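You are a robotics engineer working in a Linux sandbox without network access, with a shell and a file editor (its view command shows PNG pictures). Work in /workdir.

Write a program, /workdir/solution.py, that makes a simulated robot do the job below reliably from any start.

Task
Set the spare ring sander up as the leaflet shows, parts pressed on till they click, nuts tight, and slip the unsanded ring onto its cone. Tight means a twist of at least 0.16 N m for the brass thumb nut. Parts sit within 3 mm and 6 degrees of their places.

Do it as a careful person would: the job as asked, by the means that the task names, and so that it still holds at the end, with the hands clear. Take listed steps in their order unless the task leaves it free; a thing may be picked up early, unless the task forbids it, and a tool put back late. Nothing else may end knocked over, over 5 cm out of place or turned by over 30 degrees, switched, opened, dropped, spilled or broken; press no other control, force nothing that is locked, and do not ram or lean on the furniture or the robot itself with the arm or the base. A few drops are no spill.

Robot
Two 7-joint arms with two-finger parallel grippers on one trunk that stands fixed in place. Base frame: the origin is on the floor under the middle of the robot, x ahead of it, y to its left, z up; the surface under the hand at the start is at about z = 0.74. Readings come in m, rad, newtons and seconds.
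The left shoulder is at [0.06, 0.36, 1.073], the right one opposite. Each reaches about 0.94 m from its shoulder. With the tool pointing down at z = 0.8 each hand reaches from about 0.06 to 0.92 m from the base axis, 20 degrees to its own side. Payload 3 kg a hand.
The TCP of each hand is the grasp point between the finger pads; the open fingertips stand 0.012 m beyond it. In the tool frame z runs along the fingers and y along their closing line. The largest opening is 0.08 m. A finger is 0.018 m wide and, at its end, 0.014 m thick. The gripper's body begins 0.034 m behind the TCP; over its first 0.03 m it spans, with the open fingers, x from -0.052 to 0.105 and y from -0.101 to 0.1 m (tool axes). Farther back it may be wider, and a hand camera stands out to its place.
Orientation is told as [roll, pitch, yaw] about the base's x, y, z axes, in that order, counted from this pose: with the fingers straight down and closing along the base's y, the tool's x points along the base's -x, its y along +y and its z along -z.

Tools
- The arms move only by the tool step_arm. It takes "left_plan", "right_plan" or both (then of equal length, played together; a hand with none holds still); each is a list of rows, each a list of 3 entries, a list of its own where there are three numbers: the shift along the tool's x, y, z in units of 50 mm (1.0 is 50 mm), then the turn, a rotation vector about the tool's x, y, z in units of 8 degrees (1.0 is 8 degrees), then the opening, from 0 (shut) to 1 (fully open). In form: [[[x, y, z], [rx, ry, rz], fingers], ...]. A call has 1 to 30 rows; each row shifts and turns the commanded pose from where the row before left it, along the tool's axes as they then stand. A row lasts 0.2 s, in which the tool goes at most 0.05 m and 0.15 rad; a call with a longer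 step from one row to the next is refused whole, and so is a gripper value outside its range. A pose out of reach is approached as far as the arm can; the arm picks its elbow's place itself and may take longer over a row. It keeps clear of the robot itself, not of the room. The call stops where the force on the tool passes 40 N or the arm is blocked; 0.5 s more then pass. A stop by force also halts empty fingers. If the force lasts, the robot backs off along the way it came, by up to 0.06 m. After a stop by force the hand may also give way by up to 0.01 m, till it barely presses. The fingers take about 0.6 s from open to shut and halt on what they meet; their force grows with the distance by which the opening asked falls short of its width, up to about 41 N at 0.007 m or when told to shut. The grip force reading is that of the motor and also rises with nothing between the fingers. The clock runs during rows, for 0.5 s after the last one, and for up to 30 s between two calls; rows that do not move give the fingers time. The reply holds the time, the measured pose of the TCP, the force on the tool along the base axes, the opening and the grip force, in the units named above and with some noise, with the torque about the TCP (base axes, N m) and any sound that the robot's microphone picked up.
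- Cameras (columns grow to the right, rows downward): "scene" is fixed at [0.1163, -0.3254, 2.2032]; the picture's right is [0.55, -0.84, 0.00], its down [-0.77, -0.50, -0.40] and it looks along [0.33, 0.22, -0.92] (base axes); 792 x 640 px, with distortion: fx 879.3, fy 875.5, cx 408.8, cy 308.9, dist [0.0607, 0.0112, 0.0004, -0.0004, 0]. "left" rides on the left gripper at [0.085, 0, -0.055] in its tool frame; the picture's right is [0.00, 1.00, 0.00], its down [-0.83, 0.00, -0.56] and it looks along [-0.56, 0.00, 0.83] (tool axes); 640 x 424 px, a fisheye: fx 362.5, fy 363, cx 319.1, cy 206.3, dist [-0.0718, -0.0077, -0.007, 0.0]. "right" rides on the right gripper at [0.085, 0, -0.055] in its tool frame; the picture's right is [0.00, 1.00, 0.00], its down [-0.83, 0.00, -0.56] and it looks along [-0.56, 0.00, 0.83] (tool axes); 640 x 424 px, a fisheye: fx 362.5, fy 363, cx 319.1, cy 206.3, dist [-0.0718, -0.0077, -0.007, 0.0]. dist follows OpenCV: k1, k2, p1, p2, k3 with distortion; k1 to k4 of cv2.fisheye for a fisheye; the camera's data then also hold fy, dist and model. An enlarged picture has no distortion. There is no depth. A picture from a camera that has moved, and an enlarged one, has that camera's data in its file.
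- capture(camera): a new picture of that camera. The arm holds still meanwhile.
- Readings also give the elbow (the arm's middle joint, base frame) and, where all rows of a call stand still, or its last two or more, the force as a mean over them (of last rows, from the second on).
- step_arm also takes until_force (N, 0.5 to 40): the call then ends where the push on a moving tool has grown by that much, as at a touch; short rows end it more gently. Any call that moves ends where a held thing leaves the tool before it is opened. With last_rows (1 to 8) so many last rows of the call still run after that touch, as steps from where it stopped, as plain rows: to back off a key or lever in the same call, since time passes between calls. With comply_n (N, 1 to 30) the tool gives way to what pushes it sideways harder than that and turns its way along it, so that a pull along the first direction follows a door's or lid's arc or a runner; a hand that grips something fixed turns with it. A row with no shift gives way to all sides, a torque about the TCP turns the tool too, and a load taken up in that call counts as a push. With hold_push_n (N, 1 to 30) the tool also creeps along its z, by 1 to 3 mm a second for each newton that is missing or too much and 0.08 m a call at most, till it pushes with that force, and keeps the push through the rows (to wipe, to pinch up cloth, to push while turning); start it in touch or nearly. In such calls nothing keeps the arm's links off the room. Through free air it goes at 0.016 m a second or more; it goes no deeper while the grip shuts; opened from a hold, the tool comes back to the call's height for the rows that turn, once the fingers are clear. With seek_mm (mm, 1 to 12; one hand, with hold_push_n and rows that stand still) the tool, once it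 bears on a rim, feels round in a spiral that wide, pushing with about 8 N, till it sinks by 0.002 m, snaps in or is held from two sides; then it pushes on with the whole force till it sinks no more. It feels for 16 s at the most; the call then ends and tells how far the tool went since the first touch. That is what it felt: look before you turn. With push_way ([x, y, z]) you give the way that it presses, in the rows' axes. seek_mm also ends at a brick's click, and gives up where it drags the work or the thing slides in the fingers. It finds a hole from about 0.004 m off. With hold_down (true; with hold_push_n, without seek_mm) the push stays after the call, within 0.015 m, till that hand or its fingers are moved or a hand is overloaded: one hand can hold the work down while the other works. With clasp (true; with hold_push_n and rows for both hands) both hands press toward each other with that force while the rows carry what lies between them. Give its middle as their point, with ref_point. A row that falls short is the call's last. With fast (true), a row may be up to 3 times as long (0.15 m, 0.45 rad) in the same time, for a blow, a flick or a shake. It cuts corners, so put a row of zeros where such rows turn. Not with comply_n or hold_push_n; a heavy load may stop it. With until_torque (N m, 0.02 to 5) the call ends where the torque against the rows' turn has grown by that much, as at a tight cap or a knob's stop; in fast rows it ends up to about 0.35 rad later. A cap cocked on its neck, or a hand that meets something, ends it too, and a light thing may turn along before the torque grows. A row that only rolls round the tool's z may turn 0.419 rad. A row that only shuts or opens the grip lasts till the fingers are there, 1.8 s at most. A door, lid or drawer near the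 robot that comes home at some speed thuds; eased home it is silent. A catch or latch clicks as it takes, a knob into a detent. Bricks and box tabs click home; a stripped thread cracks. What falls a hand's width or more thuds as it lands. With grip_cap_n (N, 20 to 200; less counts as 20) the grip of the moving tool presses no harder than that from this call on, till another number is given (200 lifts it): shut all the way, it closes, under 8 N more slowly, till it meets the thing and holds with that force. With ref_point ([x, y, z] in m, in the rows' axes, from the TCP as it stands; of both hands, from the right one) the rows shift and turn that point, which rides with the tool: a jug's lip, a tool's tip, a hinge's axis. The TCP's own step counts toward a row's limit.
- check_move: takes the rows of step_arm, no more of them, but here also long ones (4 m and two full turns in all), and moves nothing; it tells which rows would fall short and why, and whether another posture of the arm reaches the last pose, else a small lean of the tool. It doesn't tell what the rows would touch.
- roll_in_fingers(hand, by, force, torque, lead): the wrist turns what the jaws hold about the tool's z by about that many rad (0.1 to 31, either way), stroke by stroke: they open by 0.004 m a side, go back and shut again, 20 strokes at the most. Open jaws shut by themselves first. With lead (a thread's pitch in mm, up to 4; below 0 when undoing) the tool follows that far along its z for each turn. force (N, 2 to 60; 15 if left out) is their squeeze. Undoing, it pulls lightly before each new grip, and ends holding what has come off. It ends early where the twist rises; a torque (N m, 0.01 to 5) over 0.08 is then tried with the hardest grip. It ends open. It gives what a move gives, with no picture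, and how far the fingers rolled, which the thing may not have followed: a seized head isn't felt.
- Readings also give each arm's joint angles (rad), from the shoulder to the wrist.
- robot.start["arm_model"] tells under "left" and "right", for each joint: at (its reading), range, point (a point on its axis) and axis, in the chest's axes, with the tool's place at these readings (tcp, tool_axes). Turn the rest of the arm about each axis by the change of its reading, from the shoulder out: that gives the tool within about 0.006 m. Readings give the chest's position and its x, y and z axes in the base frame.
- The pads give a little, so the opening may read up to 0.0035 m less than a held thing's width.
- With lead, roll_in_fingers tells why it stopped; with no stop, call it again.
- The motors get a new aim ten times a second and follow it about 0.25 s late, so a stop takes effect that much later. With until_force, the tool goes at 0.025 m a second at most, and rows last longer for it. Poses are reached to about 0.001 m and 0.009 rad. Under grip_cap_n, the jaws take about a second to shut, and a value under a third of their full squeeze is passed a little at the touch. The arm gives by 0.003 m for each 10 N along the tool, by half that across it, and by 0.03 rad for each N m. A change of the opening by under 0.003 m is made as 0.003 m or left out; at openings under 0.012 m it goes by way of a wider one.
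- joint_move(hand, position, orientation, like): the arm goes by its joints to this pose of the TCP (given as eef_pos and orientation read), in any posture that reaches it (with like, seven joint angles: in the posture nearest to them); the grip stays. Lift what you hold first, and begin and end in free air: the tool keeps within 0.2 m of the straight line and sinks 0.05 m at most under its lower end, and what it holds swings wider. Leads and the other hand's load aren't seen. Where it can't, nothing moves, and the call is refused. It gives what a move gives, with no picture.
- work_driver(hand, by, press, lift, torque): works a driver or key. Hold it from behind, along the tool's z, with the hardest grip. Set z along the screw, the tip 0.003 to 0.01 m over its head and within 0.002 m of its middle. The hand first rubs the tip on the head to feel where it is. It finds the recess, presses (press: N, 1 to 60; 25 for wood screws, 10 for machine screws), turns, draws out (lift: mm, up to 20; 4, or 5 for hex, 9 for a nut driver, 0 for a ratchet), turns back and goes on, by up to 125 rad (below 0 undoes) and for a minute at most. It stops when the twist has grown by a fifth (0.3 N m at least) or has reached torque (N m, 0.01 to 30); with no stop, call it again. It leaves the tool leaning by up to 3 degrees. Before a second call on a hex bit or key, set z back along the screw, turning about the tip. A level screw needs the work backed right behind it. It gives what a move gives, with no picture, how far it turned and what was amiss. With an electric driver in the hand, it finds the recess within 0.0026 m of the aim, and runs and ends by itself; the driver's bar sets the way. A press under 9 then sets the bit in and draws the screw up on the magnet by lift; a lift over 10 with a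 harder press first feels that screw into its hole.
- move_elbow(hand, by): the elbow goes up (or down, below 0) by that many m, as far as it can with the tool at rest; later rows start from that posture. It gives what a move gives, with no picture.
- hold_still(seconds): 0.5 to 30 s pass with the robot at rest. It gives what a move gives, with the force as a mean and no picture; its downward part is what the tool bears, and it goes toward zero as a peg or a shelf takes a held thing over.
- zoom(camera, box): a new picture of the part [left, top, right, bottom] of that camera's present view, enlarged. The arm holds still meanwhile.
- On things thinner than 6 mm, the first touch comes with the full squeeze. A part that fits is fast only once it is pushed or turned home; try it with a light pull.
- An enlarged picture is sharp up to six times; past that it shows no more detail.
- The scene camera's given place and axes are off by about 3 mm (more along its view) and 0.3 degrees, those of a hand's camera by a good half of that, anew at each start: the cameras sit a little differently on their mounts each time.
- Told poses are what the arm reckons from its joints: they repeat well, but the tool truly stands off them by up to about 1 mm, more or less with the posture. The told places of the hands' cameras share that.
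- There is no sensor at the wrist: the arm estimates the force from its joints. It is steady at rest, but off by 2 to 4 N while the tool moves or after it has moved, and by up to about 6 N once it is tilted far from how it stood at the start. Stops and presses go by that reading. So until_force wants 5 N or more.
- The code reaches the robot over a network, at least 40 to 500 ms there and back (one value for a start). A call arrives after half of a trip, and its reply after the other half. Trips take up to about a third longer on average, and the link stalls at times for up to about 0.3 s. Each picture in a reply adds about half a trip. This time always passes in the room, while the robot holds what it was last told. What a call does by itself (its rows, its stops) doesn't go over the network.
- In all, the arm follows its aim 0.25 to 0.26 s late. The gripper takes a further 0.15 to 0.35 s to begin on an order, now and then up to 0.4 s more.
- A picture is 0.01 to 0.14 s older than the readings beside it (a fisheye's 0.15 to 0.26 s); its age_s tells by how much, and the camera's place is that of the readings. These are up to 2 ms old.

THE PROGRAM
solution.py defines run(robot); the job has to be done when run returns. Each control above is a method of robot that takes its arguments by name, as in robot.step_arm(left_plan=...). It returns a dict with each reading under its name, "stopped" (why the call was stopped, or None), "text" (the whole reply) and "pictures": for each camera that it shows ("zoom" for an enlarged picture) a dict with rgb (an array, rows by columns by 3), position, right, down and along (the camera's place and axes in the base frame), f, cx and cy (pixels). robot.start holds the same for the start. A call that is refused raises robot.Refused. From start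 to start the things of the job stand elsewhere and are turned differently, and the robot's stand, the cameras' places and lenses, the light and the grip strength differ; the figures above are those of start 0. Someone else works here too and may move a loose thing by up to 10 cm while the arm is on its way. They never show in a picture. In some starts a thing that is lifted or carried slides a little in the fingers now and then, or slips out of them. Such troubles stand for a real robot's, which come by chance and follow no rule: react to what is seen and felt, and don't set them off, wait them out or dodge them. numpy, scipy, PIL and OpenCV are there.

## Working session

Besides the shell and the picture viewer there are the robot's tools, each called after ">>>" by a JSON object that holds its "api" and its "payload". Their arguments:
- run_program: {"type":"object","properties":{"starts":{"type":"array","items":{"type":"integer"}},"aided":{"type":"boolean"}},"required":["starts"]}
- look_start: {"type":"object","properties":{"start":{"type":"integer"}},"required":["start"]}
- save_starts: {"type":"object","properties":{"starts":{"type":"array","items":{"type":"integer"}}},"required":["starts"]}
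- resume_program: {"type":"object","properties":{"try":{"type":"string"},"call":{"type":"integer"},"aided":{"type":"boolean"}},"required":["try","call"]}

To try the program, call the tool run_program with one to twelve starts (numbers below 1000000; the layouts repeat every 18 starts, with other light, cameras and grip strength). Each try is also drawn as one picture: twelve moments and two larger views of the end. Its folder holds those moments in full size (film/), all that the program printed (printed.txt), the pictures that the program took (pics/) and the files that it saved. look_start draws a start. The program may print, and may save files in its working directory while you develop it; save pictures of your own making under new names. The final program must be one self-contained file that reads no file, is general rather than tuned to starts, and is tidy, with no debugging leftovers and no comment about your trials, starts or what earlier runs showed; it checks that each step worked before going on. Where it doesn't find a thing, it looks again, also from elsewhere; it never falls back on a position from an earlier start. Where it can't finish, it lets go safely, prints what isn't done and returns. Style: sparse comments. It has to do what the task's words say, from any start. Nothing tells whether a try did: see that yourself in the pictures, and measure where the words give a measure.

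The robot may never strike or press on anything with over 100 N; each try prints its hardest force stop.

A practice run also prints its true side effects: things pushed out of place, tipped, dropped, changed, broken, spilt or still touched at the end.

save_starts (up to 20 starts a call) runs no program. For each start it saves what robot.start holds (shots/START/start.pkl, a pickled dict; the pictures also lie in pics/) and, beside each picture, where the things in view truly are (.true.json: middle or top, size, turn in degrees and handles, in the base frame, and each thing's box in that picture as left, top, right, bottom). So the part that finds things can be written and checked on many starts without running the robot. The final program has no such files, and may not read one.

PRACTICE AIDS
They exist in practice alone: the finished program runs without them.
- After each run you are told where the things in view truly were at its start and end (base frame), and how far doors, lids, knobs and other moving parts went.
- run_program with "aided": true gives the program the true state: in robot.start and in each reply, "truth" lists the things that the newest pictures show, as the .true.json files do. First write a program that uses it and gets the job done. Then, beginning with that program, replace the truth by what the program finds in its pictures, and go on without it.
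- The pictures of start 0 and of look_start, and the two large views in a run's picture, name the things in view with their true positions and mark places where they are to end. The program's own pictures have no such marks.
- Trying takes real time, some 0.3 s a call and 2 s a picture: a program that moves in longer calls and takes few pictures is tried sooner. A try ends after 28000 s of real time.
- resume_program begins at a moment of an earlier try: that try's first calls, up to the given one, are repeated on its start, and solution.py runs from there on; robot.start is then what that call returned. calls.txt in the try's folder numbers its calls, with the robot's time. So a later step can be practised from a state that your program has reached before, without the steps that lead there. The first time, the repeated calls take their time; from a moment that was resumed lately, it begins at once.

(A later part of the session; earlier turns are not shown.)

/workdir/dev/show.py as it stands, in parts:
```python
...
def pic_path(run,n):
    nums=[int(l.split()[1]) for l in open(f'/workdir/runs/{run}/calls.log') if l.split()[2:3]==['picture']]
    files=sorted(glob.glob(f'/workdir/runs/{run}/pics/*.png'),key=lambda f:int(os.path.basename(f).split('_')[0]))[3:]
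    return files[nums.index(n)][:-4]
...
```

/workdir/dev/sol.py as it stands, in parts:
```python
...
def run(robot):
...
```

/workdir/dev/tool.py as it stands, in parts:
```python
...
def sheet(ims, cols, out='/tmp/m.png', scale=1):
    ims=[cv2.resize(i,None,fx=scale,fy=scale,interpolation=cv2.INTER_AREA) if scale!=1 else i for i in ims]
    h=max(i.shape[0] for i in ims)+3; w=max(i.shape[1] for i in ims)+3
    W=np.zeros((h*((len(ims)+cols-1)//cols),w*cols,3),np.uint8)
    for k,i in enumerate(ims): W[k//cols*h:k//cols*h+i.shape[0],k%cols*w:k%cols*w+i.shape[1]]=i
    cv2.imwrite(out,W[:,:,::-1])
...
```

```bash
cd /workdir; for n in 8 11; do echo "--- $n"; awk '$1<=103' runs/014_start$n/log.txt | tail -22 | cut -c1-190; done
```

```text
--- 8
82 fit thumb nut [41] share 0.43 moved [2.06 -0.06 -0.07] [0.00 0.00 3.62 -0.00 -0.00 -0.01] true-est [-2.06 -0.95 -3.66]
82 fit thumb nut [41] share 0.54 moved [-1.63 1.17 -0.06] [0.00 0.00 3.60 -0.00 -0.00 -0.00] true-est [1.64 -2.18 -1.14]
82 == find thumb nut
82 spots None [[0.39 [501.0 280.0]] [0.39 [501.0 280.0]] [0.38 [501.0 277.0]]]
88 local [[0.75 [503.0 282.0]] [0.74 [503.0 282.0]] [0.74 [503.0 282.0]]]
88 fit thumb nut [44] share 0.41 moved [-6.29 0.21 0.02] [0.00 0.00 3.13 0.00 0.00 -0.00] true-est [4.29 -0.22 -3.75]
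88 fit thumb nut [44] share 0.98 moved [-2.42 0.38 -0.03] [0.00 0.00 0.04 -0.00 -0.00 -0.00] true-est [0.42 -0.39 0.07]
88 fit thumb nut [44] share 0.73 moved [-2.41 0.37 -0.09] [0.00 0.00 0.12 -0.01 -0.01 -0.00] true-est [0.41 -0.39 0.13]
88 fit thumb nut [44] share 0.56 moved [-1.32 0.74 -0.08] [0.00 0.00 -0.90 -0.00 -0.01 -0.00] true-est [2.32 -0.75 -1.13]
88 fit thumb nut [44] share 0.49 moved [0.78 0.29 -0.01] [0.00 0.00 -1.17 0.00 0.00 -0.00] true-est [-2.78 -0.30 -3.72]
88 fit thumb nut [44] share 0.56 moved [2.32 0.08 -0.05] [0.00 0.00 -4.10 0.00 -0.01 0.00] true-est [-1.31 -0.09 -1.16]
88 == rake capacitor left 90/35
96 fit steel taper [46] share 0.54 moved [1.08 -1.07 -0.14] [0.00 0.00 -0.87 -0.01 -0.00 -0.00] true-est [-0.21 0.86 0.57]
96 TROUBLE capacitor it is not where it was
96 == find steel taper
99 spots [0.61 -0.03 0.76] [[0.43 [612.0 -26.0]] [0.16 [339.0 -113.0]] [0.13 [336.0 157.0]]]
102 local [[0.57 [611.0 -21.0]]]
102 fit steel taper [51] share 0.26 moved [0.48 13.4 0.01] [0.00 0.00 -9.84 0.00 0.00 0.00] true-est [0.52 -19.4 12.0]
102 fit steel taper [51] share 0.74 moved [-0.42 -2.07 -0.10] [0.00 0.00 -0.50 -0.00 -0.00 -0.00] true-est [1.43 -3.94 12.1]
102 TROUBLE capacitor the hand cannot get at it
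102 TROUBLE capacitor the hand cannot get at it
102 == carry capacitor cover left -39/-20 > -90/-20 True 0.99
--- 11
74 fit thumb nut [41] share 0.38 moved [0.90 -3.60 0.00] [0.00 0.00 -7.40 0.00 -0.00 0.00] true-est [1.75 4.32 -4.03]
74 fit thumb nut [41] share 0.55 moved [3.12 0.39 -0.09] [0.00 0.00 6.10 -0.00 -0.01 -0.00] true-est [-0.47 0.34 -1.41]
74 == find thumb nut
74 spots None [[0.44 [459.4 261.3]] [0.44 [459.4 261.3]] [0.41 [459.4 258.3]]]
79 local [[0.68 [461.4 263.3]] [0.67 [458.4 260.3]] [0.67 [458.4 260.3]]]
79 fit thumb nut [44] share 0.43 moved [-5.05 -0.88 -0.05] [0.00 0.00 -3.15 -0.00 -0.00 -0.00] true-est [4.70 0.60 -3.98]
79 fit thumb nut [44] share 0.96 moved [1.28 1.67 -0.00] [0.00 0.00 0.05 0.00 -0.00 -0.00] true-est [1.37 1.05 -0.26]
79 fit thumb nut [44] share 0.67 moved [1.30 1.72 -0.13] [0.00 0.00 -0.00 -0.01 -0.01 -0.00] true-est [1.35 1.00 -0.13]
79 fit thumb nut [44] share 0.56 moved [-0.54 1.95 -0.04] [0.00 0.00 -1.61 0.00 -0.01 -0.00] true-est [3.19 0.78 -1.46]
79 fit thumb nut [44] share 0.46 moved [1.60 -0.55 -0.05] [0.00 0.00 8.97 -0.00 -0.00 -0.00] true-est [-1.95 0.28 -3.98]
79 fit thumb nut [44] share 0.56 moved [3.13 2.00 -0.04] [0.00 0.00 1.52 0.00 -0.00 -0.00] true-est [-0.48 0.72 -1.47]
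79 == rake capacitor left 90/35
89 fit steel taper [46] share 0.52 moved [1.47 -0.11 -0.10] [0.00 0.00 -1.21 -0.00 -0.00 -0.00] true-est [-0.81 2.31 0.24]
89 TROUBLE capacitor it is not where it was
89 == find steel taper
91 spots [0.61 0.02 0.76] [[0.46 [612.4 24.3]] [0.14 [336.4 -215.7]] [0.13 [339.4 -53.7]]]
93 local [[0.58 [611.4 29.3]]]
93 fit steel taper [51] share 0.30 moved [0.11 11.7 -0.01] [0.00 0.00 9.85 -0.00 -0.00 -0.00] true-est [0.54 -18.0 11.7]
93 fit steel taper [51] share 0.73 moved [-0.38 -3.51 -0.10] [0.00 0.00 -0.58 -0.00 -0.01 -0.00] true-est [1.03 -2.76 11.8]
93 TROUBLE capacitor the hand cannot get at it
93 TROUBLE capacitor the hand cannot get at it
93 == carry capacitor cover left -5/-0 > -90/-0 True 0.00
```

```bash
cd /workdir/dev; rm -f /tmp/m.png; grep -h "fit steel taper" ../runs/014*/log.txt | cut -c1-130 | head -50; S=480 C=3 python show.py 014_start8 46 51 014_start11 46 014_start10 46 014_start9 $(grep -m1 "fit steel taper" ../runs/014_start9/log.txt | sed 's/.*taper \[\([0-9]*\)\].*/\1/') 014_start3 $(grep -m1 "fit steel taper" ../runs/014_start3/log.txt | sed 's/.*taper \[\([0-9]*\)\].*/\1/')
```

```text
314 fit steel taper [134] share 0.63 moved [-0.28 0.55 0.02] [0.00 0.00 -0.21 -0.00 0.00 0.00] true-est [-0.87 1.75 0.84]
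321 fit steel taper [139] share 0.63 moved [-0.87 -0.16 0.18] [0.33 -1.88 -0.18 0.00 -0.01 -0.00] true-est [-1.09 0.60 2.30]
321 fit steel taper [139] share 0.66 moved [-2.86 -0.19 0.82] [0.39 -0.80 -0.18 0.00 -0.00 -0.00] true-est [-1.15 -0.54 3.11]
398 fit steel taper [169] share 0.87 moved [0.80 0.02 0.83] [-0.32 -3.06 0.36 -0.00 -0.00 0.00] true-est [-0.34 0.64 -1.64]
414 fit steel taper [172] share 0.62 moved [-0.48 -0.35 0.49] [0.57 -1.31 0.06 -0.00 -0.00 -0.00] true-est [-0.32 0.21 0.23]
414 fit steel taper [172] share 0.65 moved [-1.64 -0.41 1.18] [0.77 -2.64 -0.04 0.00 0.00 -0.00] true-est [-0.55 -0.43 2.54]
699 fit steel taper [312] share 0.86 moved [-0.46 -2.20 0.18] [0.00 0.00 -0.20 0.00 -0.00 0.00] true-est [0.32 1.50 0.68]
710 fit steel taper [318] share 0.81 moved [-0.25 0.20 -0.10] [-0.03 1.55 0.45 0.00 -0.01 0.00] true-est [0.70 2.04 -0.96]
718 fit steel taper [322] share 0.81 moved [0.24 0.23 0.28] [-0.11 -0.52 -0.01 -0.00 -0.00 0.00] true-est [0.06 1.06 -0.90]
728 fit steel taper [328] share 0.87 moved [0.06 0.17 0.73] [0.39 -0.07 0.00 0.00 -0.01 0.00] true-est [0.22 2.47 0.58]
572 fit steel taper [280] share 0.73 moved [0.28 -0.81 -0.56] [0.00 0.00 0.07 -0.02 -0.00 -0.00] true-est [0.55 1.22 1.07]
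583 fit steel taper [286] share 0.78 moved [0.78 0.21 1.12] [-0.02 1.54 0.11 -0.00 0.00 0.00] true-est [0.59 1.14 0.46]
592 fit steel taper [290] share 0.79 moved [-0.16 -0.01 -0.09] [-0.04 -0.02 -0.17 -0.00 -0.00 0.00] true-est [0.06 0.93 -0.96]
601 fit steel taper [296] share 0.82 moved [0.12 0.18 0.51] [0.15 0.59 -0.00 0.00 -0.00 0.00] true-est [0.34 1.18 0.69]
129 fit steel taper [50] share 0.65 moved [-1.21 -1.70 -0.03] [0.00 0.00 0.04 -0.00 0.00 -0.00] true-est [0.90 1.99 0.25]
136 fit steel taper [55] share 0.69 moved [-1.25 0.24 0.06] [-0.08 0.97 -0.39 0.00 -0.00 -0.00] true-est [1.16 0.47 0.21]
275 fit steel taper [101] share 0.82 moved [0.00 -0.74 -0.47] [0.88 -0.93 0.61 -0.00 -0.00 0.00] true-est [1.82 -0.36 -0.29]
397 fit steel taper [136] share 0.82 moved [-0.09 -0.91 0.02] [1.09 -0.86 0.74 -0.00 0.00 -0.00] true-est [0.84 -0.06 -0.12]
406 fit steel taper [138] share 0.70 moved [0.74 -0.07 0.05] [-0.21 -0.26 0.47 0.00 0.00 0.00] true-est [1.67 0.46 0.33]
485 fit steel taper [171] share 0.64 moved [-0.65 -2.99 -0.04] [0.00 0.00 -1.77 0.00 -0.00 -0.00] true-est [2.38 0.83 -0.19]
493 fit steel taper [176] share 0.71 moved [0.11 -0.09 -1.15] [0.08 -0.08 0.01 0.00 -0.00 0.00] true-est [2.27 0.65 -0.65]
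588 fit steel taper [207] share 0.80 moved [-0.46 -0.39 -0.49] [0.12 1.54 0.20 -0.00 -0.00 0.00] true-est [0.19 -0.47 -1.13]
595 fit steel taper [209] share 0.58 moved [-1.04 -0.03 0.10] [0.03 -2.37 -0.00 0.00 -0.01 0.00] true-est [0.48 0.44 2.00]
595 fit steel taper [209] share 0.58 moved [-2.40 -0.07 1.23] [0.02 -1.94 0.05 0.00 -0.00 0.00] true-est [0.54 0.54 3.37]
893 fit steel taper [346] share 0.75 moved [-2.99 3.66 0.15] [0.00 0.00 -2.34 0.00 -0.00 0.00] true-est [0.26 -1.27 -0.38]
904 fit steel taper [352] share 0.69 moved [-1.60 -0.19 1.91] [-0.01 -1.97 -0.14 -0.00 -0.01 -0.00] true-est [-0.08 1.14 3.13]
939 fit steel taper [364] share 0.73 moved [-0.30 1.19 0.17] [0.00 0.00 -0.49 0.00 -0.00 0.00] true-est [-0.11 0.84 -0.39]
957 fit steel taper [371] share 0.84 moved [0.27 -0.02 0.26] [0.18 0.12 -0.26 0.00 -0.01 0.00] true-est [-0.12 -0.27 -0.41]
971 fit steel taper [378] share 0.87 moved [0.27 0.10 0.26] [0.07 0.97 -0.16 0.00 -0.01 0.00] true-est [-0.57 -1.24 -0.28]
981 fit steel taper [384] share 0.85 moved [-0.32 0.46 -0.27] [-0.47 -0.05 -0.00 0.00 -0.01 0.00] true-est [-0.06 -0.29 -1.04]
89 fit steel taper [46] share 0.52 moved [1.47 -0.11 -0.10] [0.00 0.00 -1.21 -0.00 -0.00 -0.00] true-est [-0.81 2.31 0.24]
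93 fit steel taper [51] share 0.30 moved [0.11 11.7 -0.01] [0.00 0.00 9.85 -0.00 -0.00 -0.00] true-est [0.54 -18.0 11.7]
93 fit steel taper [51] share 0.73 moved [-0.38 -3.51 -0.10] [0.00 0.00 -0.58 -0.00 -0.01 -0.00] true-est [1.03 -2.76 11.8]
591 fit steel taper [289] share 0.74 moved [1.05 -2.04 -0.10] [0.00 0.00 0.36 0.00 -0.00 -0.00] true-est [-0.66 0.92 1.04]
601 fit steel taper [295] share 0.82 moved [0.93 0.24 -0.06] [-0.07 -0.65 0.78 -0.00 -0.00 0.00] true-est [0.24 0.97 -0.79]
609 fit steel taper [299] share 0.87 moved [0.76 -0.04 -0.17] [0.01 -0.86 -0.12 -0.00 -0.00 0.00] true-est [-0.71 2.17 -1.51]
620 fit steel taper [306] share 0.90 moved [0.08 -0.18 0.82] [0.16 -0.31 0.00 0.00 -0.01 0.00] true-est [-0.30 2.65 -0.03]
137 fit steel taper [70] share 0.63 moved [1.81 -3.54 -0.00] [0.00 0.00 0.26 -0.00 0.00 0.00] true-est [0.13 2.11 0.80]
144 fit steel taper [75] share 0.69 moved [-1.00 -0.17 -0.06] [0.20 0.20 0.07 0.00 -0.00 -0.00] true-est [0.48 0.58 1.29]
188 fit steel taper [92] share 0.74 moved [0.07 0.32 0.06] [-0.62 -0.23 0.19 0.00 -0.00 0.00] true-est [-0.02 1.03 0.40]
281 fit steel taper [125] share 0.64 moved [0.18 -0.08 1.05] [-0.02 -6.17 0.18 -0.00 -0.00 -0.00] true-est [0.92 -1.27 -0.83]
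281 fit steel taper [125] share 0.69 moved [1.82 -0.12 0.71] [-0.04 -8.53 0.28 0.00 -0.00 0.00] true-est [0.91 -1.17 0.03]
293 fit steel taper [128] share 0.64 moved [0.02 -0.31 0.91] [0.36 -2.41 0.23 -0.00 -0.00 -0.00] true-est [-0.32 0.91 1.02]
293 fit steel taper [128] share 0.66 moved [-0.53 -0.33 1.28] [0.39 -3.24 0.25 0.00 0.00 -0.00] true-est [-0.37 0.60 2.29]
618 fit steel taper [293] share 0.78 moved [0.51 -1.70 -0.01] [0.00 0.00 -0.60 0.00 -0.01 0.00] true-est [0.42 2.27 -0.19]
629 fit steel taper [299] share 0.88 moved [-0.01 0.05 -0.10] [0.03 1.56 0.59 -0.00 -0.01 0.00] true-est [0.38 2.30 -0.99]
637 fit steel taper [303] share 0.88 moved [0.07 0.23 0.25] [-0.12 -0.89 0.13 -0.00 -0.01 0.00] true-est [1.03 1.71 -0.47]
646 fit steel taper [309] share 0.85 moved [0.11 -0.15 0.72] [0.29 -0.13 0.00 0.00 -0.01 0.00] true-est [0.54 2.23 0.68]
200 fit steel taper [99] share 0.64 moved [0.07 -2.34 0.04] [0.00 0.00 0.08 -0.00 0.00 0.00] true-est [0.33 2.06 0.88]
207 fit steel taper [104] share 0.75 moved [0.29 -0.03 0.05] [0.14 -1.24 -0.11 0.00 -0.00 0.00] true-est [0.24 0.96 1.52]Traceback (most recent call last):
  File "/workdir/dev/show.py", line 19, in <module>
    n,*k=a.split(':'); fs=[f for f in F if int(n) in f['pics']]; f=fs[int(k[0])] if k else max(fs,key=lambda f:f['share'])
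                                                                                           ~~~^^^^^^^^^^^^^^^^^^^^^^^^^^^^
ValueError: max() iterable argument is empty
```

```bash
cd /workdir/dev; rm -f /tmp/m.png; S=480 C=3 python show.py 014_start8 46 51 014_start11 46 014_start10 50 101 209
```

```text
(no output)
```

View /tmp/m.png

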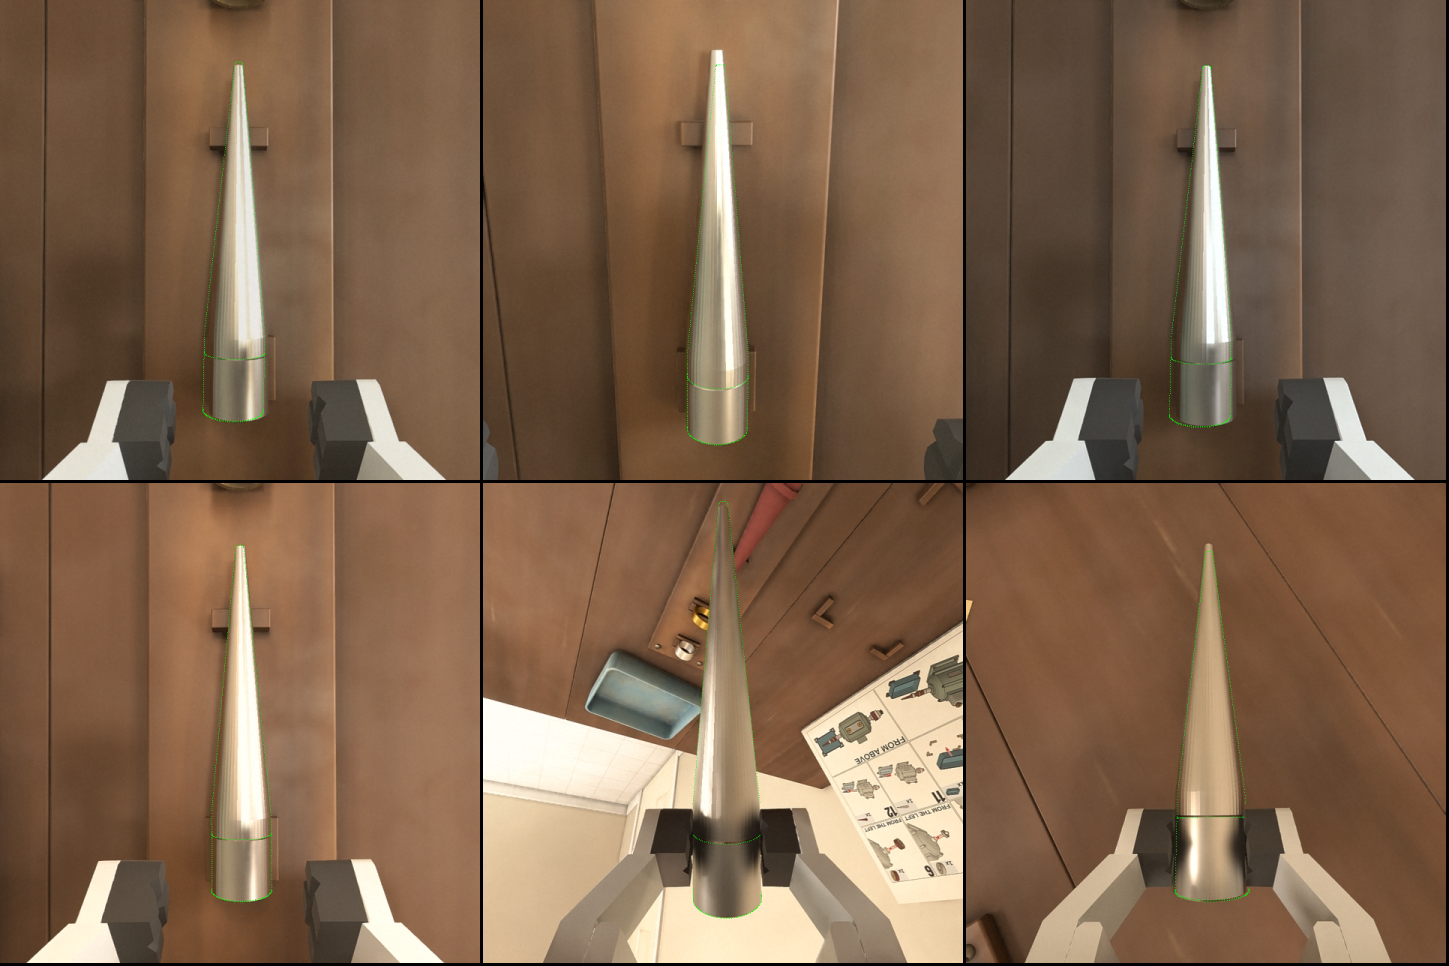

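```bash
cd /workdir; grep -H "slipped\|left the tool\|thud" runs/01[34]*/log.txt | cut -c1-200; echo; awk '$1>=84 && $1<=135' runs/014_start14/log.txt | cut -c1-170
```

```text
runs/013_start16/log.txt:140 HEARD [heard: thud]
runs/013_start16/log.txt:140 STOPPED stopped in row 5 (left hand): the held thing left the tool; the commanded pose is now the measured one
runs/013_start16/log.txt:140 TROUBLE capacitor it slipped out of the fingers
runs/013_start16/log.txt:214 HEARD [heard: thud]
runs/013_start16/log.txt:214 STOPPED stopped in row 12 (left hand): the held thing left the tool; the commanded pose is now the measured one
runs/013_start16/log.txt:214 TROUBLE capacitor cover it slipped out of the fingers
runs/013_start3/log.txt:295 STOPPED stopped in row 4 (left hand): the held thing left the tool; the commanded pose is now the measured one
runs/013_start3/log.txt:295 TROUBLE capacitor cover the left arm was stopped: stopped in row 4 (left hand): the held thing left the tool; the commanded pose is now the measured one
runs/013_start3/log.txt:297 TROUBLE capacitor cover it slipped out of the fingers
runs/013_start7/log.txt:1749 HEARD [heard: thud]
runs/013_start7/log.txt:1749 STOPPED stopped in row 3 (right hand): the held thing left the tool; the commanded pose is now the measured one
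runs/013_start7/log.txt:1749 TROUBLE steel taper it slipped out of the fingers
runs/014_start14/log.txt:97 STOPPED stopped in row 4 (left hand): the held thing left the tool; the commanded pose is now the measured one
runs/014_start14/log.txt:97 TROUBLE capacitor it slipped out of the fingers
runs/014_start14/log.txt:115 STOPPED stopped in row 7 (left hand): the held thing left the tool; the commanded pose is now the measured one
runs/014_start14/log.txt:115 TROUBLE capacitor the left arm was stopped: stopped in row 7 (left hand): the held thing left the tool; the commanded pose is now the measured one
runs/014_start14/log.txt:120 TROUBLE capacitor it slipped out of the fingers

89 fit capacitor [45] share 0.93 moved [0.75 0.28 -0.28] [0.00 0.00 0.33 -0.00 -0.00 -0.01] true-est [0.35 1.08 0.70]
93 approach left 0.40 side [0.24 0.08 -0.00] of 10 F [-0.50 1.00 0.10] False
95 gripped 32.0 for 32.0
97 STOPPED stopped in row 4 (left hand): the held thing left the tool; the commanded pose is now the measured one
97 TROUBLE capacitor it slipped out of the fingers
97 == find capacitor
99 spots [0.75 0.34 0.82] [[0.70 [750.6 340.6]] [0.70 [750.6 340.6]] [0.69 [747.6 343.6]]]
102 local [[0.68 [749.6 342.6]] [0.68 [749.6 342.6]] [0.67 [749.6 342.6]]]
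102 fit capacitor [54] share 0.94 moved [1.16 -1.28 -0.13] [0.00 0.00 1.88 -0.00 -0.00 -0.00] true-est [0.22 -0.35 0.52]
102 fit capacitor [54] share 0.94 moved [1.16 -1.28 -0.13] [0.00 0.00 1.88 -0.00 -0.00 -0.00] true-est [0.22 -0.35 0.52]
102 fit capacitor [54] share 0.48 moved [-0.39 -1.25 -0.00] [0.00 0.00 1.83 0.00 -0.00 -0.00] true-est [1.76 -0.38 -2.60]
102 fit capacitor [54] share 0.56 moved [3.98 -2.01 -0.07] [0.00 0.00 1.80 -0.00 -0.00 -0.00] true-est [-2.60 0.38 -2.53]
102 fit capacitor [54] share 0.49 moved [0.89 1.63 0.01] [0.00 0.00 1.84 0.00 0.00 0.00] true-est [0.48 -3.26 -6.61]
102 fit capacitor [54] share 0.50 moved [1.33 1.40 -0.02] [0.00 0.00 1.91 -0.00 -0.00 -0.00] true-est [0.04 -3.04 -6.59]
102 == carry capacitor left -118/-0 > -150/-0 False 0.00
106 fit capacitor [56] share 0.94 moved [-0.15 -0.95 -0.32] [0.00 0.00 0.08 -0.01 -0.00 -0.01] true-est [0.37 0.60 0.85]
110 approach left -0.15 side [-0.03 0.00 0.00] of 10 F [-0.10 0.60 0.90] False
112 gripped 32.0 for 32.0
115 STOPPED stopped in row 7 (left hand): the held thing left the tool; the commanded pose is now the measured one
115 TROUBLE capacitor the left arm was stopped: stopped in row 7 (left hand): the held thing left the tool; the commanded pose is now the measured one
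115 fit capacitor [62] share 0.35 moved [-2.43 0.23 -0.24] [0.23 0.07 0.51 -0.00 -0.00 -0.01] true-est [2.75 1.81 -60.3]
115 fit capacitor [62] share 0.47 moved [-3.50 0.22 -1.17] [0.54 -5.58 0.34 0.00 0.00 -0.00] true-est [3.67 2.34 -61.3]
120 TROUBLE capacitor it slipped out of the fingers
120 == find capacitor
122 spots [0.70 0.29 0.82] [[0.80 [696.6 289.6]] [0.80 [696.6 289.6]] [0.80 [696.6 289.6]]]
125 local [[0.63 [698.6 288.6]] [0.63 [698.6 288.6]] [0.61 [695.6 291.6]]]
125 fit capacitor [68] share 0.85 moved [-0.99 1.78 0.02] [0.00 0.00 0.46 0.00 0.00 -0.00] true-est [0.36 0.59 0.38]
125 fit capacitor [68] share 0.85 moved [-0.99 1.78 0.02] [0.00 0.00 0.46 0.00 0.00 -0.00] true-est [0.36 0.59 0.38]
125 fit capacitor [68] share 0.47 moved [-1.49 0.08 0.11] [0.00 0.00 0.54 0.01 0.00 0.00] true-est [3.86 -0.72 -6.71]
125 fit capacitor [68] share 0.47 moved [-1.49 0.08 0.11] [0.00 0.00 0.54 0.01 0.00 0.00] true-est [3.86 -0.72 -6.71]
125 fit capacitor [68] share 0.47 moved [2.83 -1.32 0.01] [0.00 0.00 0.54 0.00 -0.00 0.00] true-est [-0.46 0.69 -2.61]
125 fit capacitor [68] share 0.47 moved [2.83 -1.32 0.01] [0.00 0.00 0.54 0.00 -0.00 0.00] true-est [-0.45 0.69 -2.61]
125 == rake capacitor cover left 90/35
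```

```bash
cd /workdir; awk '$1>=84 && $1<=122' runs/014_start14/calls.log | cut -c1-75,200-420
```

```text
88 43 l [738.7 337.6 819.7] -112/-1 F [-1.50 0.80 0.20] op 41.5 q [-0.15 0.094, -4.363]]
89 44 l [749.7 340.8 818.7] -118/-0 F [-1.00 -0.50 0.70] op 41.5 q [-0.15 0.094, -4.538]]
89 off [-0.20 0.20 0.15] 0.25
89 45 picture
91 46 l [750.8 341.0 768.0] -118/-0 F [-0.60 0.10 -1.30] op 41.5 q [-0.12 0.094, -4.538]]
91 off [0.14 0.12 -0.29] 0.16
93 47 l [750.9 341.0 758.7] -118/-0 F [-0.50 1.00 0.10] op 41.5 q [-0.12 0.94, -4.538]]
95 48 l [750.9 341.0 758.7] -118/-0 F [-0.40 1.10 0.20] op 32.0 q [-0.12 0.094, -4.538]]
97 49 l [750.7 341.3 817.0] -118/-0 F [0.60 -0.30 0.10] op 0.00 q [-0.14 0.094, -4.538] stopped in row 4 (left hand): the held thing left the tool; the commanded pose is now the measured one]
99 50 l [734.4 308.1 956.9] -120/34 F [0.20 0.30 0.00] op 79.6 q [0.26 0.459, -4.538]]
99 off [0.06 0.12 0.46] 0.06
99 51 picture
102 52 l [731.8 306.6 861.8] -120/34 F [1.60 0.00 0.30] op 79.6 q [0.27 0.63, -4.363]]
102 off [-0.65 -0.35 0.31] 0.12
102 53 picture
102 54 picture
106 55 l [751.0 341.0 818.7] -118/0 F [-0.20 -0.20 0.30] op 41.7 q [-0.18 0.094, -4.538]]
106 off [0.16 -0.34 0.24] 0.15
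106 56 picture
108 57 l [750.7 340.4 768.2] -118/0 F [-0.50 -0.10 0.00] op 41.7 q [-0.17 0.094, -4.538]]
108 off [0.09 0.03 0.07] 0.26
110 58 l [750.6 340.4 758.0] -118/0 F [-0.10 0.60 0.90] op 41.7 q [-0.16 0.94, -4.538]]
112 59 l [750.6 340.5 757.9] -118/0 F [0.70 0.60 1.40] op 32.0 q [-0.16 0.94, -4.538]]
113 60 l [750.4 340.3 818.0] -118/-0 F [-0.10 0.30 -1.50] op 32.0 q [-0.18 2.094, -4.538]]
113 off [-0.27 -0.10 -0.15] 0.14
115 61 l [697.2 290.6 819.1] -150/0 F [-0.20 -1.00 0.80] op 21.9 q [-0.24 0.745, -5.061] stopped in row 7 (left hand): the held thing left the tool; the commanded pose is now the measured one]
115 62 picture
120 63 l [696.4 293.4 817.6] -60/6 F [0.40 0.20 -1.20] op 0.00 q [0.08 0.6516, -3.491]]
122 64 l [686.0 314.7 959.0] -60/17 F [1.00 1.20 -0.20] op 79.7 q [0.14 0.467, -3.491]]
122 off [-1.37 0.74 0.32] 0.50
122 65 picture
```

```bash
cd /workdir; sh() { awk -v a=$2 -v b=$3 '$1>=a && $1<=b' runs/014_start$1/log.txt | grep -v " off " | sed 's/ moved.*true-est/ T/; s/0\.00/0/g' | cut -c1-150; }; echo 15; sh 15 195 297; echo 9;  sh 9 215 260
```

```text
15
200 fit steel taper [99] share 0.64 T [0.33 2.06 0.88]
204 approach left 0.10 side [0.44 0.12 -0] of 10 F [3.00 0.80 -0.10] False
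205 gripped 21.8 for 23.0
207 fit steel taper [104] share 0.75 T [0.24 0.96 1.52]
207 stroke -78/-37/-2 [105.5 115.9] [-69.3 40.0]
221 approach left -0.02 side [-0.09 0.34 0.10] of 5 F [2.50 1.40 -1.20] False
229 == find thumb nut
233 spots [0.77 0.16 0.75] []
236 spots [0.84 0.15 0.74 1.00] []
240 spots [0.66 0.15 0.74 1.00] [[0.76 [793.7 130.6]] [0.76 [793.7 130.6]] [0.75 [793.7 130.6]]]
254 local []
257 spots [0.90 -0.05 0.74 1.00] [[0.76 [793.7 130.6]] [0.76 [793.7 130.6]] [0.75 [793.7 130.6]]]
262 spots [0.84 0.40 0.74 1.00] [[0.75 [793.7 130.6]] [0.71 [793.7 127.6]] [0.71 [793.7 127.6]]]
266 spots [0.64 0.40 0.74 1.00] [[0.75 [793.7 130.6]] [0.71 [793.7 127.6]] [0.71 [793.7 127.6]]]
271 spots [0.44 0.25 0.74 1.00] [[0.74 [793.7 130.6]] [0.71 [793.7 127.6]] [0.71 [793.7 127.6]]]
277 spots [0.69 -0.22 0.74 1.00] [[0.74 [793.7 130.6]] [0.71 [793.7 127.6]] [0.71 [793.7 127.6]]]
282 spots [0.44 -0.05 0.74 1.00] [[0.74 [793.7 130.6]] [0.71 [793.7 127.6]] [0.71 [793.7 127.6]]]
288 spots [0.44 -0.35 0.74 1.00] [[0.74 [793.7 130.6]] [0.71 [793.7 127.6]] [0.71 [793.7 127.6]]]
296 spots [0.69 -0.50 0.74 1.00] [[0.74 [793.7 130.6]] [0.71 [793.7 127.6]] [0.71 [793.7 127.6]]]
296 TROUBLE thumb nut the thumb nut was not found
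296 fit steel taper [135] share 0.86 T [1.78 -0.33 0.24]
9
218 fit capacitor cover [104] share 0.68 T [-1.10 -0.08 0.02]
223 approach left 0.14 side [-0.21 0.43 -0] of 8 F [-0.10 0.90 -3.50] False
228 approach left 0.90 side [-0.51 -0.06 0] of 10 F [0.70 0.30 -1.10] False
228 fit capacitor cover [108] share 0.80 T [-0.64 -0.07 0.53]
228 in -0.71 clicks 0
231 fit capacitor cover [111] share 0.70 T [-0.79 -0.22 -0.26]
231 proud 0.22 fast False
231 == rake thumb nut left 90/35
252 fit steel taper [114] share 0.67 T [-0.75 1.81 0.52]
255 approach left 0.05 side [-0.55 -0.03 0] of 10 F [-0.60 -1.00 -1.30] False
256 gripped 21.9 for 23.0
258 fit steel taper [119] share 0.77 T [-0.72 0.77 -0.42]
258 stroke -25/-28/13 [82.6 78.3] [0.01 80.0]
```

```bash
cd /workdir; sh() { awk -v a=$2 -v b=$3 '$1>=a && $1<=b' runs/014_start$1/log.txt | grep -v " off " | sed 's/ moved.*true-est/ T/; s/0\.00/0/g' | cut -c1-110; }; echo 9;  sh 9 259 300; echo 14; sh 14 144 281 | grep -v "^... fit capacitor cover.*share 0.[0-3]"; awk '$1>=225 && $1<=256' runs/014_start15/calls.log | cut -c1-70
```

```text
9
270 approach left 0.44 side [0.34 0.62 -0.16] of 5 F [0.20 -1.00 -2.20] False
278 == find thumb nut
282 spots [0.82 0.21 0.75] []
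284 spots [0.84 0.20 0.74 1.00] []
288 spots [0.66 0.20 0.74 1.00] [[0.77 [809.2 173.2]] [0.77 [809.2 173.2]] [0.75 [806.2 173.2]]]
292 local []
296 spots [0.90 -0 0.74 1.00] [[0.77 [809.2 173.2]] [0.77 [809.2 173.2]] [0.74 [809.2 173.2]]]
14
144 fit steel taper [75] share 0.69 T [0.48 0.58 1.29]
144 stroke -46/-55 [169.2 145.8] [-79.9 -4.13]
158 approach left -0.75 side [0.07 0.06 0] of 5 F [-1.50 -3.50 -1.10] False
165 == find capacitor cover
170 spots [0.82 0.14 0.76] [[0.30 [576.6 118.6]] [0.30 [576.6 118.6]] [0.29 [573.6 118.6]]]
176 local []
180 spots [0.84 0.15 0.74 1.00] [[0.31 [576.6 118.6]] [0.31 [576.6 118.6]] [0.31 [573.6 118.6]]]
184 spots [0.66 0.15 0.74 1.00] [[0.61 [840.6 133.6]] [0.61 [840.6 133.6]] [0.57 [837.6 133.6]]]
188 local [[0.24 [842.6 135.6]] [0.24 [842.6 135.6]] [0.23 [842.6 135.6]]]
188 fit capacitor cover [91] share 0.41 T [-1.66 0.15 -1.81]
188 fit capacitor cover [91] share 0.43 T [-2.30 -0.09 -2.01]
188 fit capacitor cover [91] share 0.78 T [-0.15 0.76 0.13]
188 fit capacitor cover [91] share 0.40 T [-1.47 0.89 0.60]
188 fit steel taper [92] share 0.74 T [-0.02 1.03 0.40]
188 stroke -66/-39/-4 [100.5 131.6] [-60.0 -2.43]
199 approach left -0.11 side [-0.40 -0.35 -0.07] of 5 F [-1.00 -2.10 -0.60] False
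206 == find capacitor cover
211 spots [0.78 0.13 0.76] [[0.22 [570.6 520.6]] [0.22 [570.6 520.6]] [0.21 [585.6 235.6]]]
214 spots [0.84 0.15 0.74 1.00] [[0.58 [897.6 520.6]] [0.58 [897.6 520.6]] [0.52 [897.6 520.6]]]
223 local [[0.20 [935.6 516.6]] [0.20 [935.6 516.6]] [0.19 [935.6 498.6]]]
223 fit capacitor cover [104] share 0.40 T [-146.7 -374.7 0.46]
229 spots [0.66 0.15 0.74 1.00] [[0.69 [783.6 130.6]] [0.69 [783.6 130.6]] [0.69 [783.6 130.6]]]
235 local []
238 spots [0.90 -0.05 0.74 1.00] [[0.69 [783.6 130.6]] [0.69 [783.6 130.6]] [0.69 [783.6 130.6]]]
244 spots [0.84 0.40 0.74 1.00] [[0.67 [780.6 130.6]] [0.67 [780.6 130.6]] [0.67 [783.6 130.6]]]
248 spots [0.64 0.40 0.74 1.00] [[0.67 [780.6 130.6]] [0.67 [780.6 130.6]] [0.67 [783.6 130.6]]]
253 spots [0.44 0.25 0.74 1.00] [[0.65 [783.6 130.6]] [0.65 [783.6 130.6]] [0.64 [783.6 127.6]]]
259 spots [0.68 -0.22 0.74 1.00] [[0.65 [783.6 130.6]] [0.65 [783.6 130.6]] [0.64 [783.6 127.6]]]
265 spots [0.44 -0.05 0.74 1.00] [[0.64 [783.6 130.6]] [0.64 [783.6 130.6]] [0.63 [783.6 127.6]]]
271 spots [0.43 -0.35 0.74 1.00] [[0.64 [783.6 130.6]] [0.64 [783.6 130.6]] [0.63 [783.6 127.6]]]
281 spots [0.68 -0.50 0.74 1.00] [[0.64 [783.6 130.6]] [0.64 [783.6 130.6]] [0.63 [783.6 127.6]]]
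281 TROUBLE capacitor cover the capacitor cover was not found
281 fit steel taper [125] share 0.64 T [0.92 -1.27 -0.83]
281 fit steel taper [125] share 0.69 T [0.91 -1.17 0.03]
227 108 l [786.9 126.9 863.8] -78/-37/-2 F [3.70 0.80 -0.80] op 21.8 q
229 109 l [794.1 109.9 911.4] -78/-37/-2 F [3.00 1.10 -2.10] op 21.8 q
229 off [0.44 -0.23 -0.20] 0.07
233 110 l [819.3 181.5 1044.6] -150/17 F [-0.30 0.20 -1.80] op 21.8 q 
233 off [-0.08 -0.17 0.06] 0.25
233 111 picture
236 112 l [806.4 131.1 1046.8] -150/34 F [-1.00 -0.60 -3.50] op 21.8 q
236 off [-0.37 -0.39 0.43] 0.23
236 113 picture
240 114 l [626.3 131.7 1046.1] -150/34 F [-1.20 0.90 -3.40] op 21.8 q 
240 off [-0.44 0.09 -0.30] 0.13
240 115 picture
249 116 l [731.1 154.7 1059.7] 39/-7/25 F [1.70 0.60 -2.50] op 21.8 q 
254 117 l [775.0 164.5 861.0] 120/34 F [2.00 3.00 -2.90] op 21.8 q [0.
254 off [-0.24 0.22 -0.35] 0.29
254 118 picture
```

```bash
cd /workdir/dev; rm -f /tmp/m.png; cat > pics.py <<'E'
from show import *
ims=[]
for a in sys.argv[1:]:
    if '_start' in a: run=a; continue
    im=cv2.imread(pic_path(run,int(a))+'.png')[:,:,::-1].copy(); w=int(os.environ.get('S',480))
    im=cv2.resize(im,(w,w*im.shape[0]//im.shape[1]),interpolation=cv2.INTER_AREA); cv2.putText(im,f'{run[-2:]}:{a}',(4,16),0,.5,(255,255,0),1); ims.append(im)
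sheet(ims,int(os.environ.get('C',3)))
E
grep picture ../runs/014_start14/calls.log | awk '$1>=165 && $1<=236' | tr '\n' ' '; python pics.py 014_start15 111 113 115 118 014_start14 81 88 90 98 107
```

```text
170 82 picture 176 84 picture 180 86 picture 184 88 picture 188 90 picture 188 91 picture 188 92 picture 211 98 picture 214 100 picture 223 103 picture 223 104 picture 229 106 picture 235 108 picture Traceback (most recent call last):
  File "/workdir/dev/pics.py", line 5, in <module>
    im=cv2.imread(pic_path(run,int(a))+'.png')[:,:,::-1].copy(); w=int(os.environ.get('S',480))
                  ~~~~~~~~^^^^^^^^^^^^
  File "/workdir/dev/show.py", line 14, in pic_path
    return files[nums.index(n)][:-4]
                 ~~~~~~~~~~^^^
ValueError: 81 is not in list
```

```bash
cd /workdir/dev; python pics.py 014_start15 111 113 115 118 014_start14 82 88 90 98 108
```

```text
(no output)
```

View /tmp/m.png

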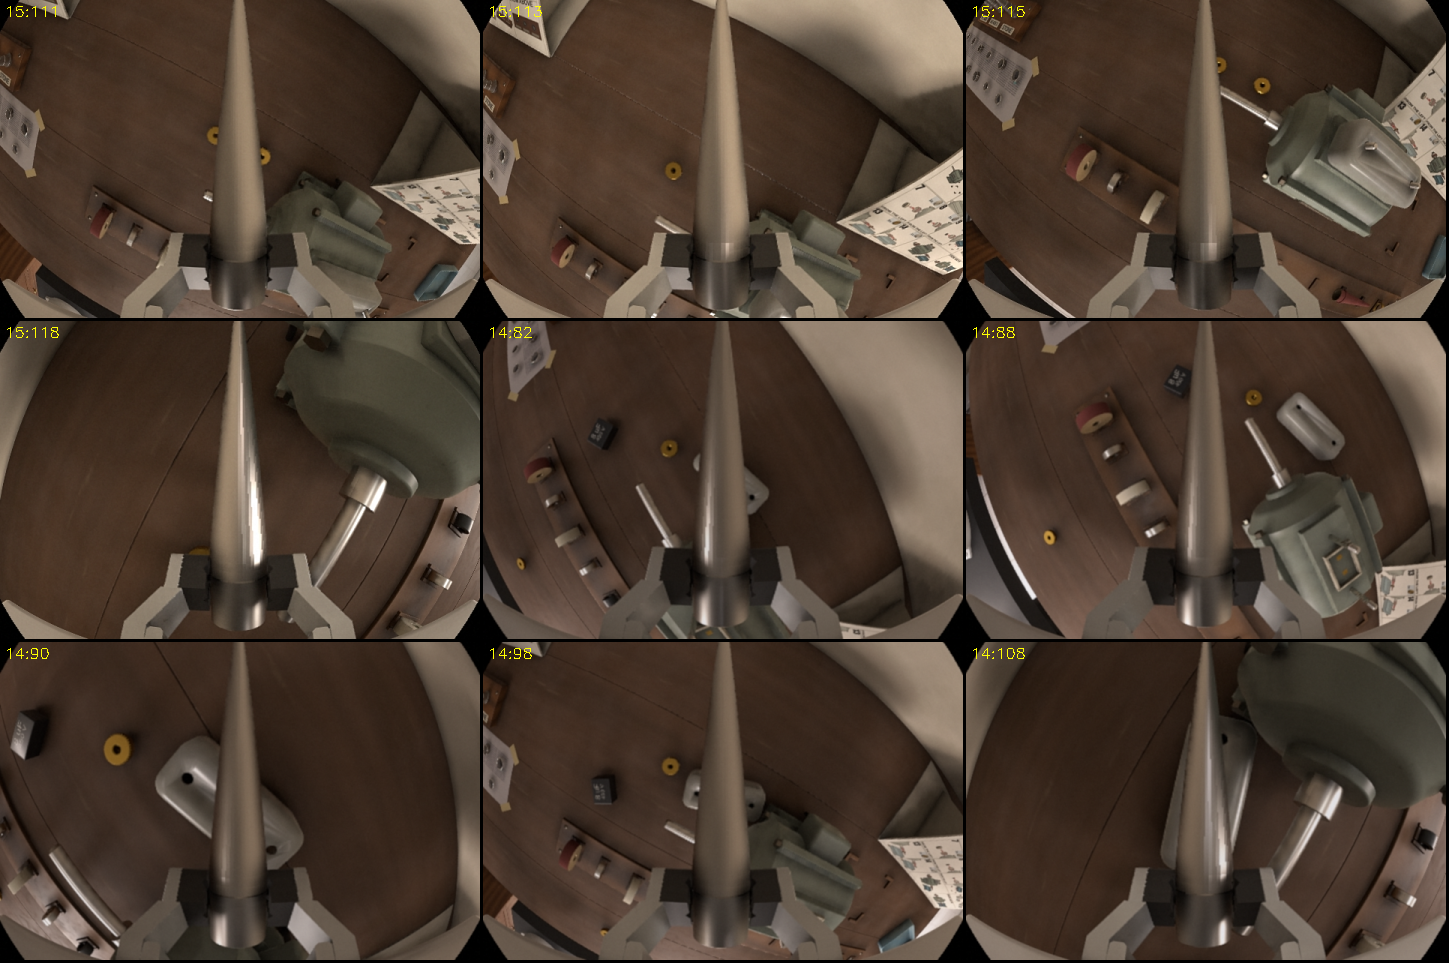

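```bash
cd /workdir; sh() { awk -v a=$2 -v b=$3 '$1>=a && $1<=b' runs/014_start$1/log.txt | grep -v " off " | sed 's/ moved.*true-est/ T/; s/0\.00/0/g' | cut -c1-125; }; echo 0;  sh 0 196 250; grep "thumb nut" runs/014_start0/log.txt | awk '$1<196 && $6>0.8' | cut -c1-140; echo 9; sh 9 20 130 | head -40; echo 2; sh 2 262 312
```

```text
0
196 approach left 0.95 side [-0.08 -0.27 0] of 10 F [1.70 -0.90 2.30] False
196 fit capacitor cover [95] share 0.72 T [-0.33 0.89 0.03]
196 in -0.40 clicks 0
200 fit capacitor cover [98] share 0.75 T [-0.13 0.97 -0.38]
200 proud 0.50 fast False
200 == carry thumb nut left -150/-0 > 0/-0 True 0
208 fit STUDS [100 102] share 0.71 moved [-0.91 -0.01 1.28] [0 0 0.04 -0 0 0] at [736.6 49.5 740.8] 0.47
217 fit thumb nut [105] share 0.02 T [-355.9 -252.7 0.46]
217 TROUBLE thumb nut it is not where it was
217 == find thumb nut
220 spots [0.72 0.42 0.75] [[0.77 [755.5 338.5]] [0.75 [752.5 335.5]] [0.75 [752.5 335.5]]]
223 local [[0.70 [754.5 334.5]] [0.67 [754.5 334.5]] [0.67 [754.5 334.5]]]
223 fit thumb nut [110] share 0.38 T [0.19 3.32 -1.31]
223 fit thumb nut [110] share 0.43 T [0.34 -0.38 2.48]
223 fit thumb nut [110] share 0.52 T [2.59 0.47 2.48]
223 fit thumb nut [110] share 0.45 T [3.33 -1.03 1.23]
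223 fit thumb nut [110] share 0.35 T [0.81 -3.50 -1.31]
223 fit thumb nut [110] share 0.40 T [-2.02 -0.68 1.24]
227 spots [0.63 0.45 0.74 1.00] [[0.77 [755.5 335.5]] [0.77 [755.5 335.5]] [0.77 [755.5 338.5]]]
230 spots [0.83 0.45 0.74 1.00] [[0.78 [755.5 338.5]] [0.77 [752.5 335.5]] [0.77 [752.5 335.5]]]
234 spots [0.66 0.20 0.74 1.00] [[0.74 [752.5 335.5]] [0.74 [752.5 335.5]] [0.72 [755.5 335.5]]]
238 spots [0.84 0.20 0.74 1.00] [[0.73 [755.5 335.5]] [0.73 [755.5 335.5]] [0.70 [755.5 332.5]]]
244 spots [0.44 0.30 0.74 1.00] [[0.73 [755.5 335.5]] [0.73 [755.5 335.5]] [0.70 [755.5 332.5]]]
81 fit thumb nut [41] share 0.89 moved [-1.69 -0.04 0.01] [0.00 0.00 -0.17 0.00 0.00 -0.00] true-est [0.15 0.50 0.46]
81 fit thumb nut [41] share 0.60 moved [-0.84 1.43 0.11] [0.00 0.00 -0.03 0.01 0.01 0.00] true-est [-0.70 -0.96 0.36]
81 fit thumb nut [41] share 0.43 moved [-1.95 -0.20 0.05] [0.00 0.00 0.35 0.00 0.00 0.00] true-est [3.40 0.67 -3.35]
81 fit thumb nut [41] share 0.41 moved [-0.64 0.35 -0.02] [0.00 0.00 -4.91 -0.00 -0.00 -0.00] true-est [2.10 0.11 -0.75]
81 fit thumb nut [41] share 0.31 moved [-2.68 0.02 -0.00] [0.00 0.00 -6.93 -0.00 0.00 -0.00] true-est [4.14 0.44 -3.30]
81 fit thumb nut [41] share 0.50 moved [3.04 0.17 0.04] [0.00 0.00 4.69 0.00 0.00 0.00] true-est [-1.58 0.30 -0.82]
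87 fit thumb nut [44] share 0.47 moved [-0.24 -4.34 -0.06] [0.00 0.00 -1.96 -0.00 -0.00 -0.00] true-est [-0.31 3.80 -3.25]
87 fit thumb nut [44] share 0.96 moved [-0.15 -0.94 0.02] [0.00 0.00 0.02 0.00 0.00 -0.00] true-est [-0.40 0.40 0.45]
87 fit thumb nut [44] share 0.71 moved [-0.16 -0.97 -0.06] [0.00 0.00 0.86 -0.01 -0.00 0.00] true-est [-0.38 0.43 0.52]
87 fit thumb nut [44] share 0.58 moved [-2.01 -0.68 -0.05] [0.00 0.00 -0.38 0.00 -0.01 -0.00] true-est [1.47 0.15 -0.72]
87 fit thumb nut [44] share 0.39 moved [-0.70 2.99 -0.05] [0.00 0.00 3.61 -0.00 -0.00 -0.00] true-est [0.15 -3.53 -3.25]
87 fit thumb nut [44] share 0.57 moved [1.65 -0.59 -0.03] [0.00 0.00 2.19 0.00 -0.01 0.00] true-est [-2.20 0.05 -0.74]
9
26 eye right [-0.70 0.80 1.20 2.50 0.50 0.30] 0.97
26 fit MOTOR [10 12 22] share 0.70 moved [-13.8 4.54 -0.10] [0 0 0.05 0 0 -0] at [736.2 49.5 739.9] 0.05
26 fit MOTOR [10 12 22] share 0.70 moved [-0 0 -0.03] [0 0 -0.01 0 0 -0] at [736.2 49.5 739.9] 0.04
26 fit LEAFLET_RIM [10 12 22] share 0.68 moved [1.48 2.96 0] [0 0 -0.66 0 0 -0] at [803.7 -323.5 739.9] -0.66
26 fit LEAFLET_RIM [10 12 22] share 0.69 moved [0 0.02 0] [0 0 -0 0 0 -0] at [803.7 -323.5 739.9] -0.66
44 fit TOP [25 27] share 0.65 moved [0.95 -0.33 0.77] [0 0 0.02 -0 0.01 0] at [737.2 49.2 740.7] 0.06
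44 == find dust pan
44 spots None [[0.67 [653.2 -453.8]]]
53 local [[0.49 [637.2 -451.8]]]
53 fit dust pan [31] share 0.41 T [12.6 -12.1 -0.08]
63 spots [0.84 0.20 0.74 1.00] [[0.67 [653.2 -453.8]]]
74 spots [0.84 0.45 0.74 1.00] [[0.67 [653.2 -453.8]]]
77 spots [0.64 0.45 0.74 1.00] [[0.67 [653.2 -453.8]]]
81 spots [0.44 0.30 0.74 1.00] [[0.67 [653.2 -453.8]]]
85 spots [0.44 -0 0.74 1.00] [[0.67 [653.2 -453.8]]]
90 spots [0.44 -0.30 0.74 1.00] [[0.65 [653.2 -453.8]]]
101 spots [0.69 -0.45 0.74 1.00] [[0.67 [653.2 -453.8]]]
105 spots [0.69 -0.17 0.74 1.00] [[0.64 [653.2 -453.8]]]
111 spots [0.90 -0 0.74 1.00] [[0.64 [653.2 -453.8]]]
127 spots [0.66 0.20 0.74 1.00] [[0.64 [653.2 -453.8]]]
127 TROUBLE capacitor the dust pan was not found
127 == find dust pan
2
271 fit TOP [105 107] share 0.68 moved [-0.14 -0.03 1.68] [0 0 0.11 0 0.01 0] at [786.3 99.4 741.4] -0.34
279 fit capacitor [109] share 0.47 T [220.2 -481.4 -2.70]
283 approach left 0.15 side [0.73 -0.23 -0.01] of 10 F [-3.40 3.30 -0.10] False
284 gripped 0 for 26.0
287 TROUBLE capacitor the fingers did not close on it
287 == carry capacitor left -90/30 > 90/30 True 1.01
290 fit capacitor [116] share 0.44 T [219.8 -480.9 -2.57]
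294 approach left 0.17 side [0.35 -0.10 -0.01] of 10 F [-3.20 1.40 1.60] False
295 gripped 0 for 26.0
298 TROUBLE capacitor the fingers did not close on it
298 == carry capacitor left -90/30 > 90/30 True 1.01
301 fit capacitor [123] share 0.41 T [219.7 -481.0 -2.47]
301 TROUBLE capacitor it is not where it was
301 == find capacitor
304 spots [0.66 0.65 0.76] [[0.18 [339.4 478.5]] [0.18 [339.4 478.5]] [0.18 [345.4 478.5]]]
308 spots [0.69 0.50 0.74 1.00] [[0.22 [351.4 319.5]] [0.22 [351.4 319.5]] [0.22 [348.4 319.5]]]
311 spots [0.89 0.50 0.74 1.00] [[0.22 [351.4 319.5]] [0.22 [351.4 319.5]] [0.22 [348.4 319.5]]]
```

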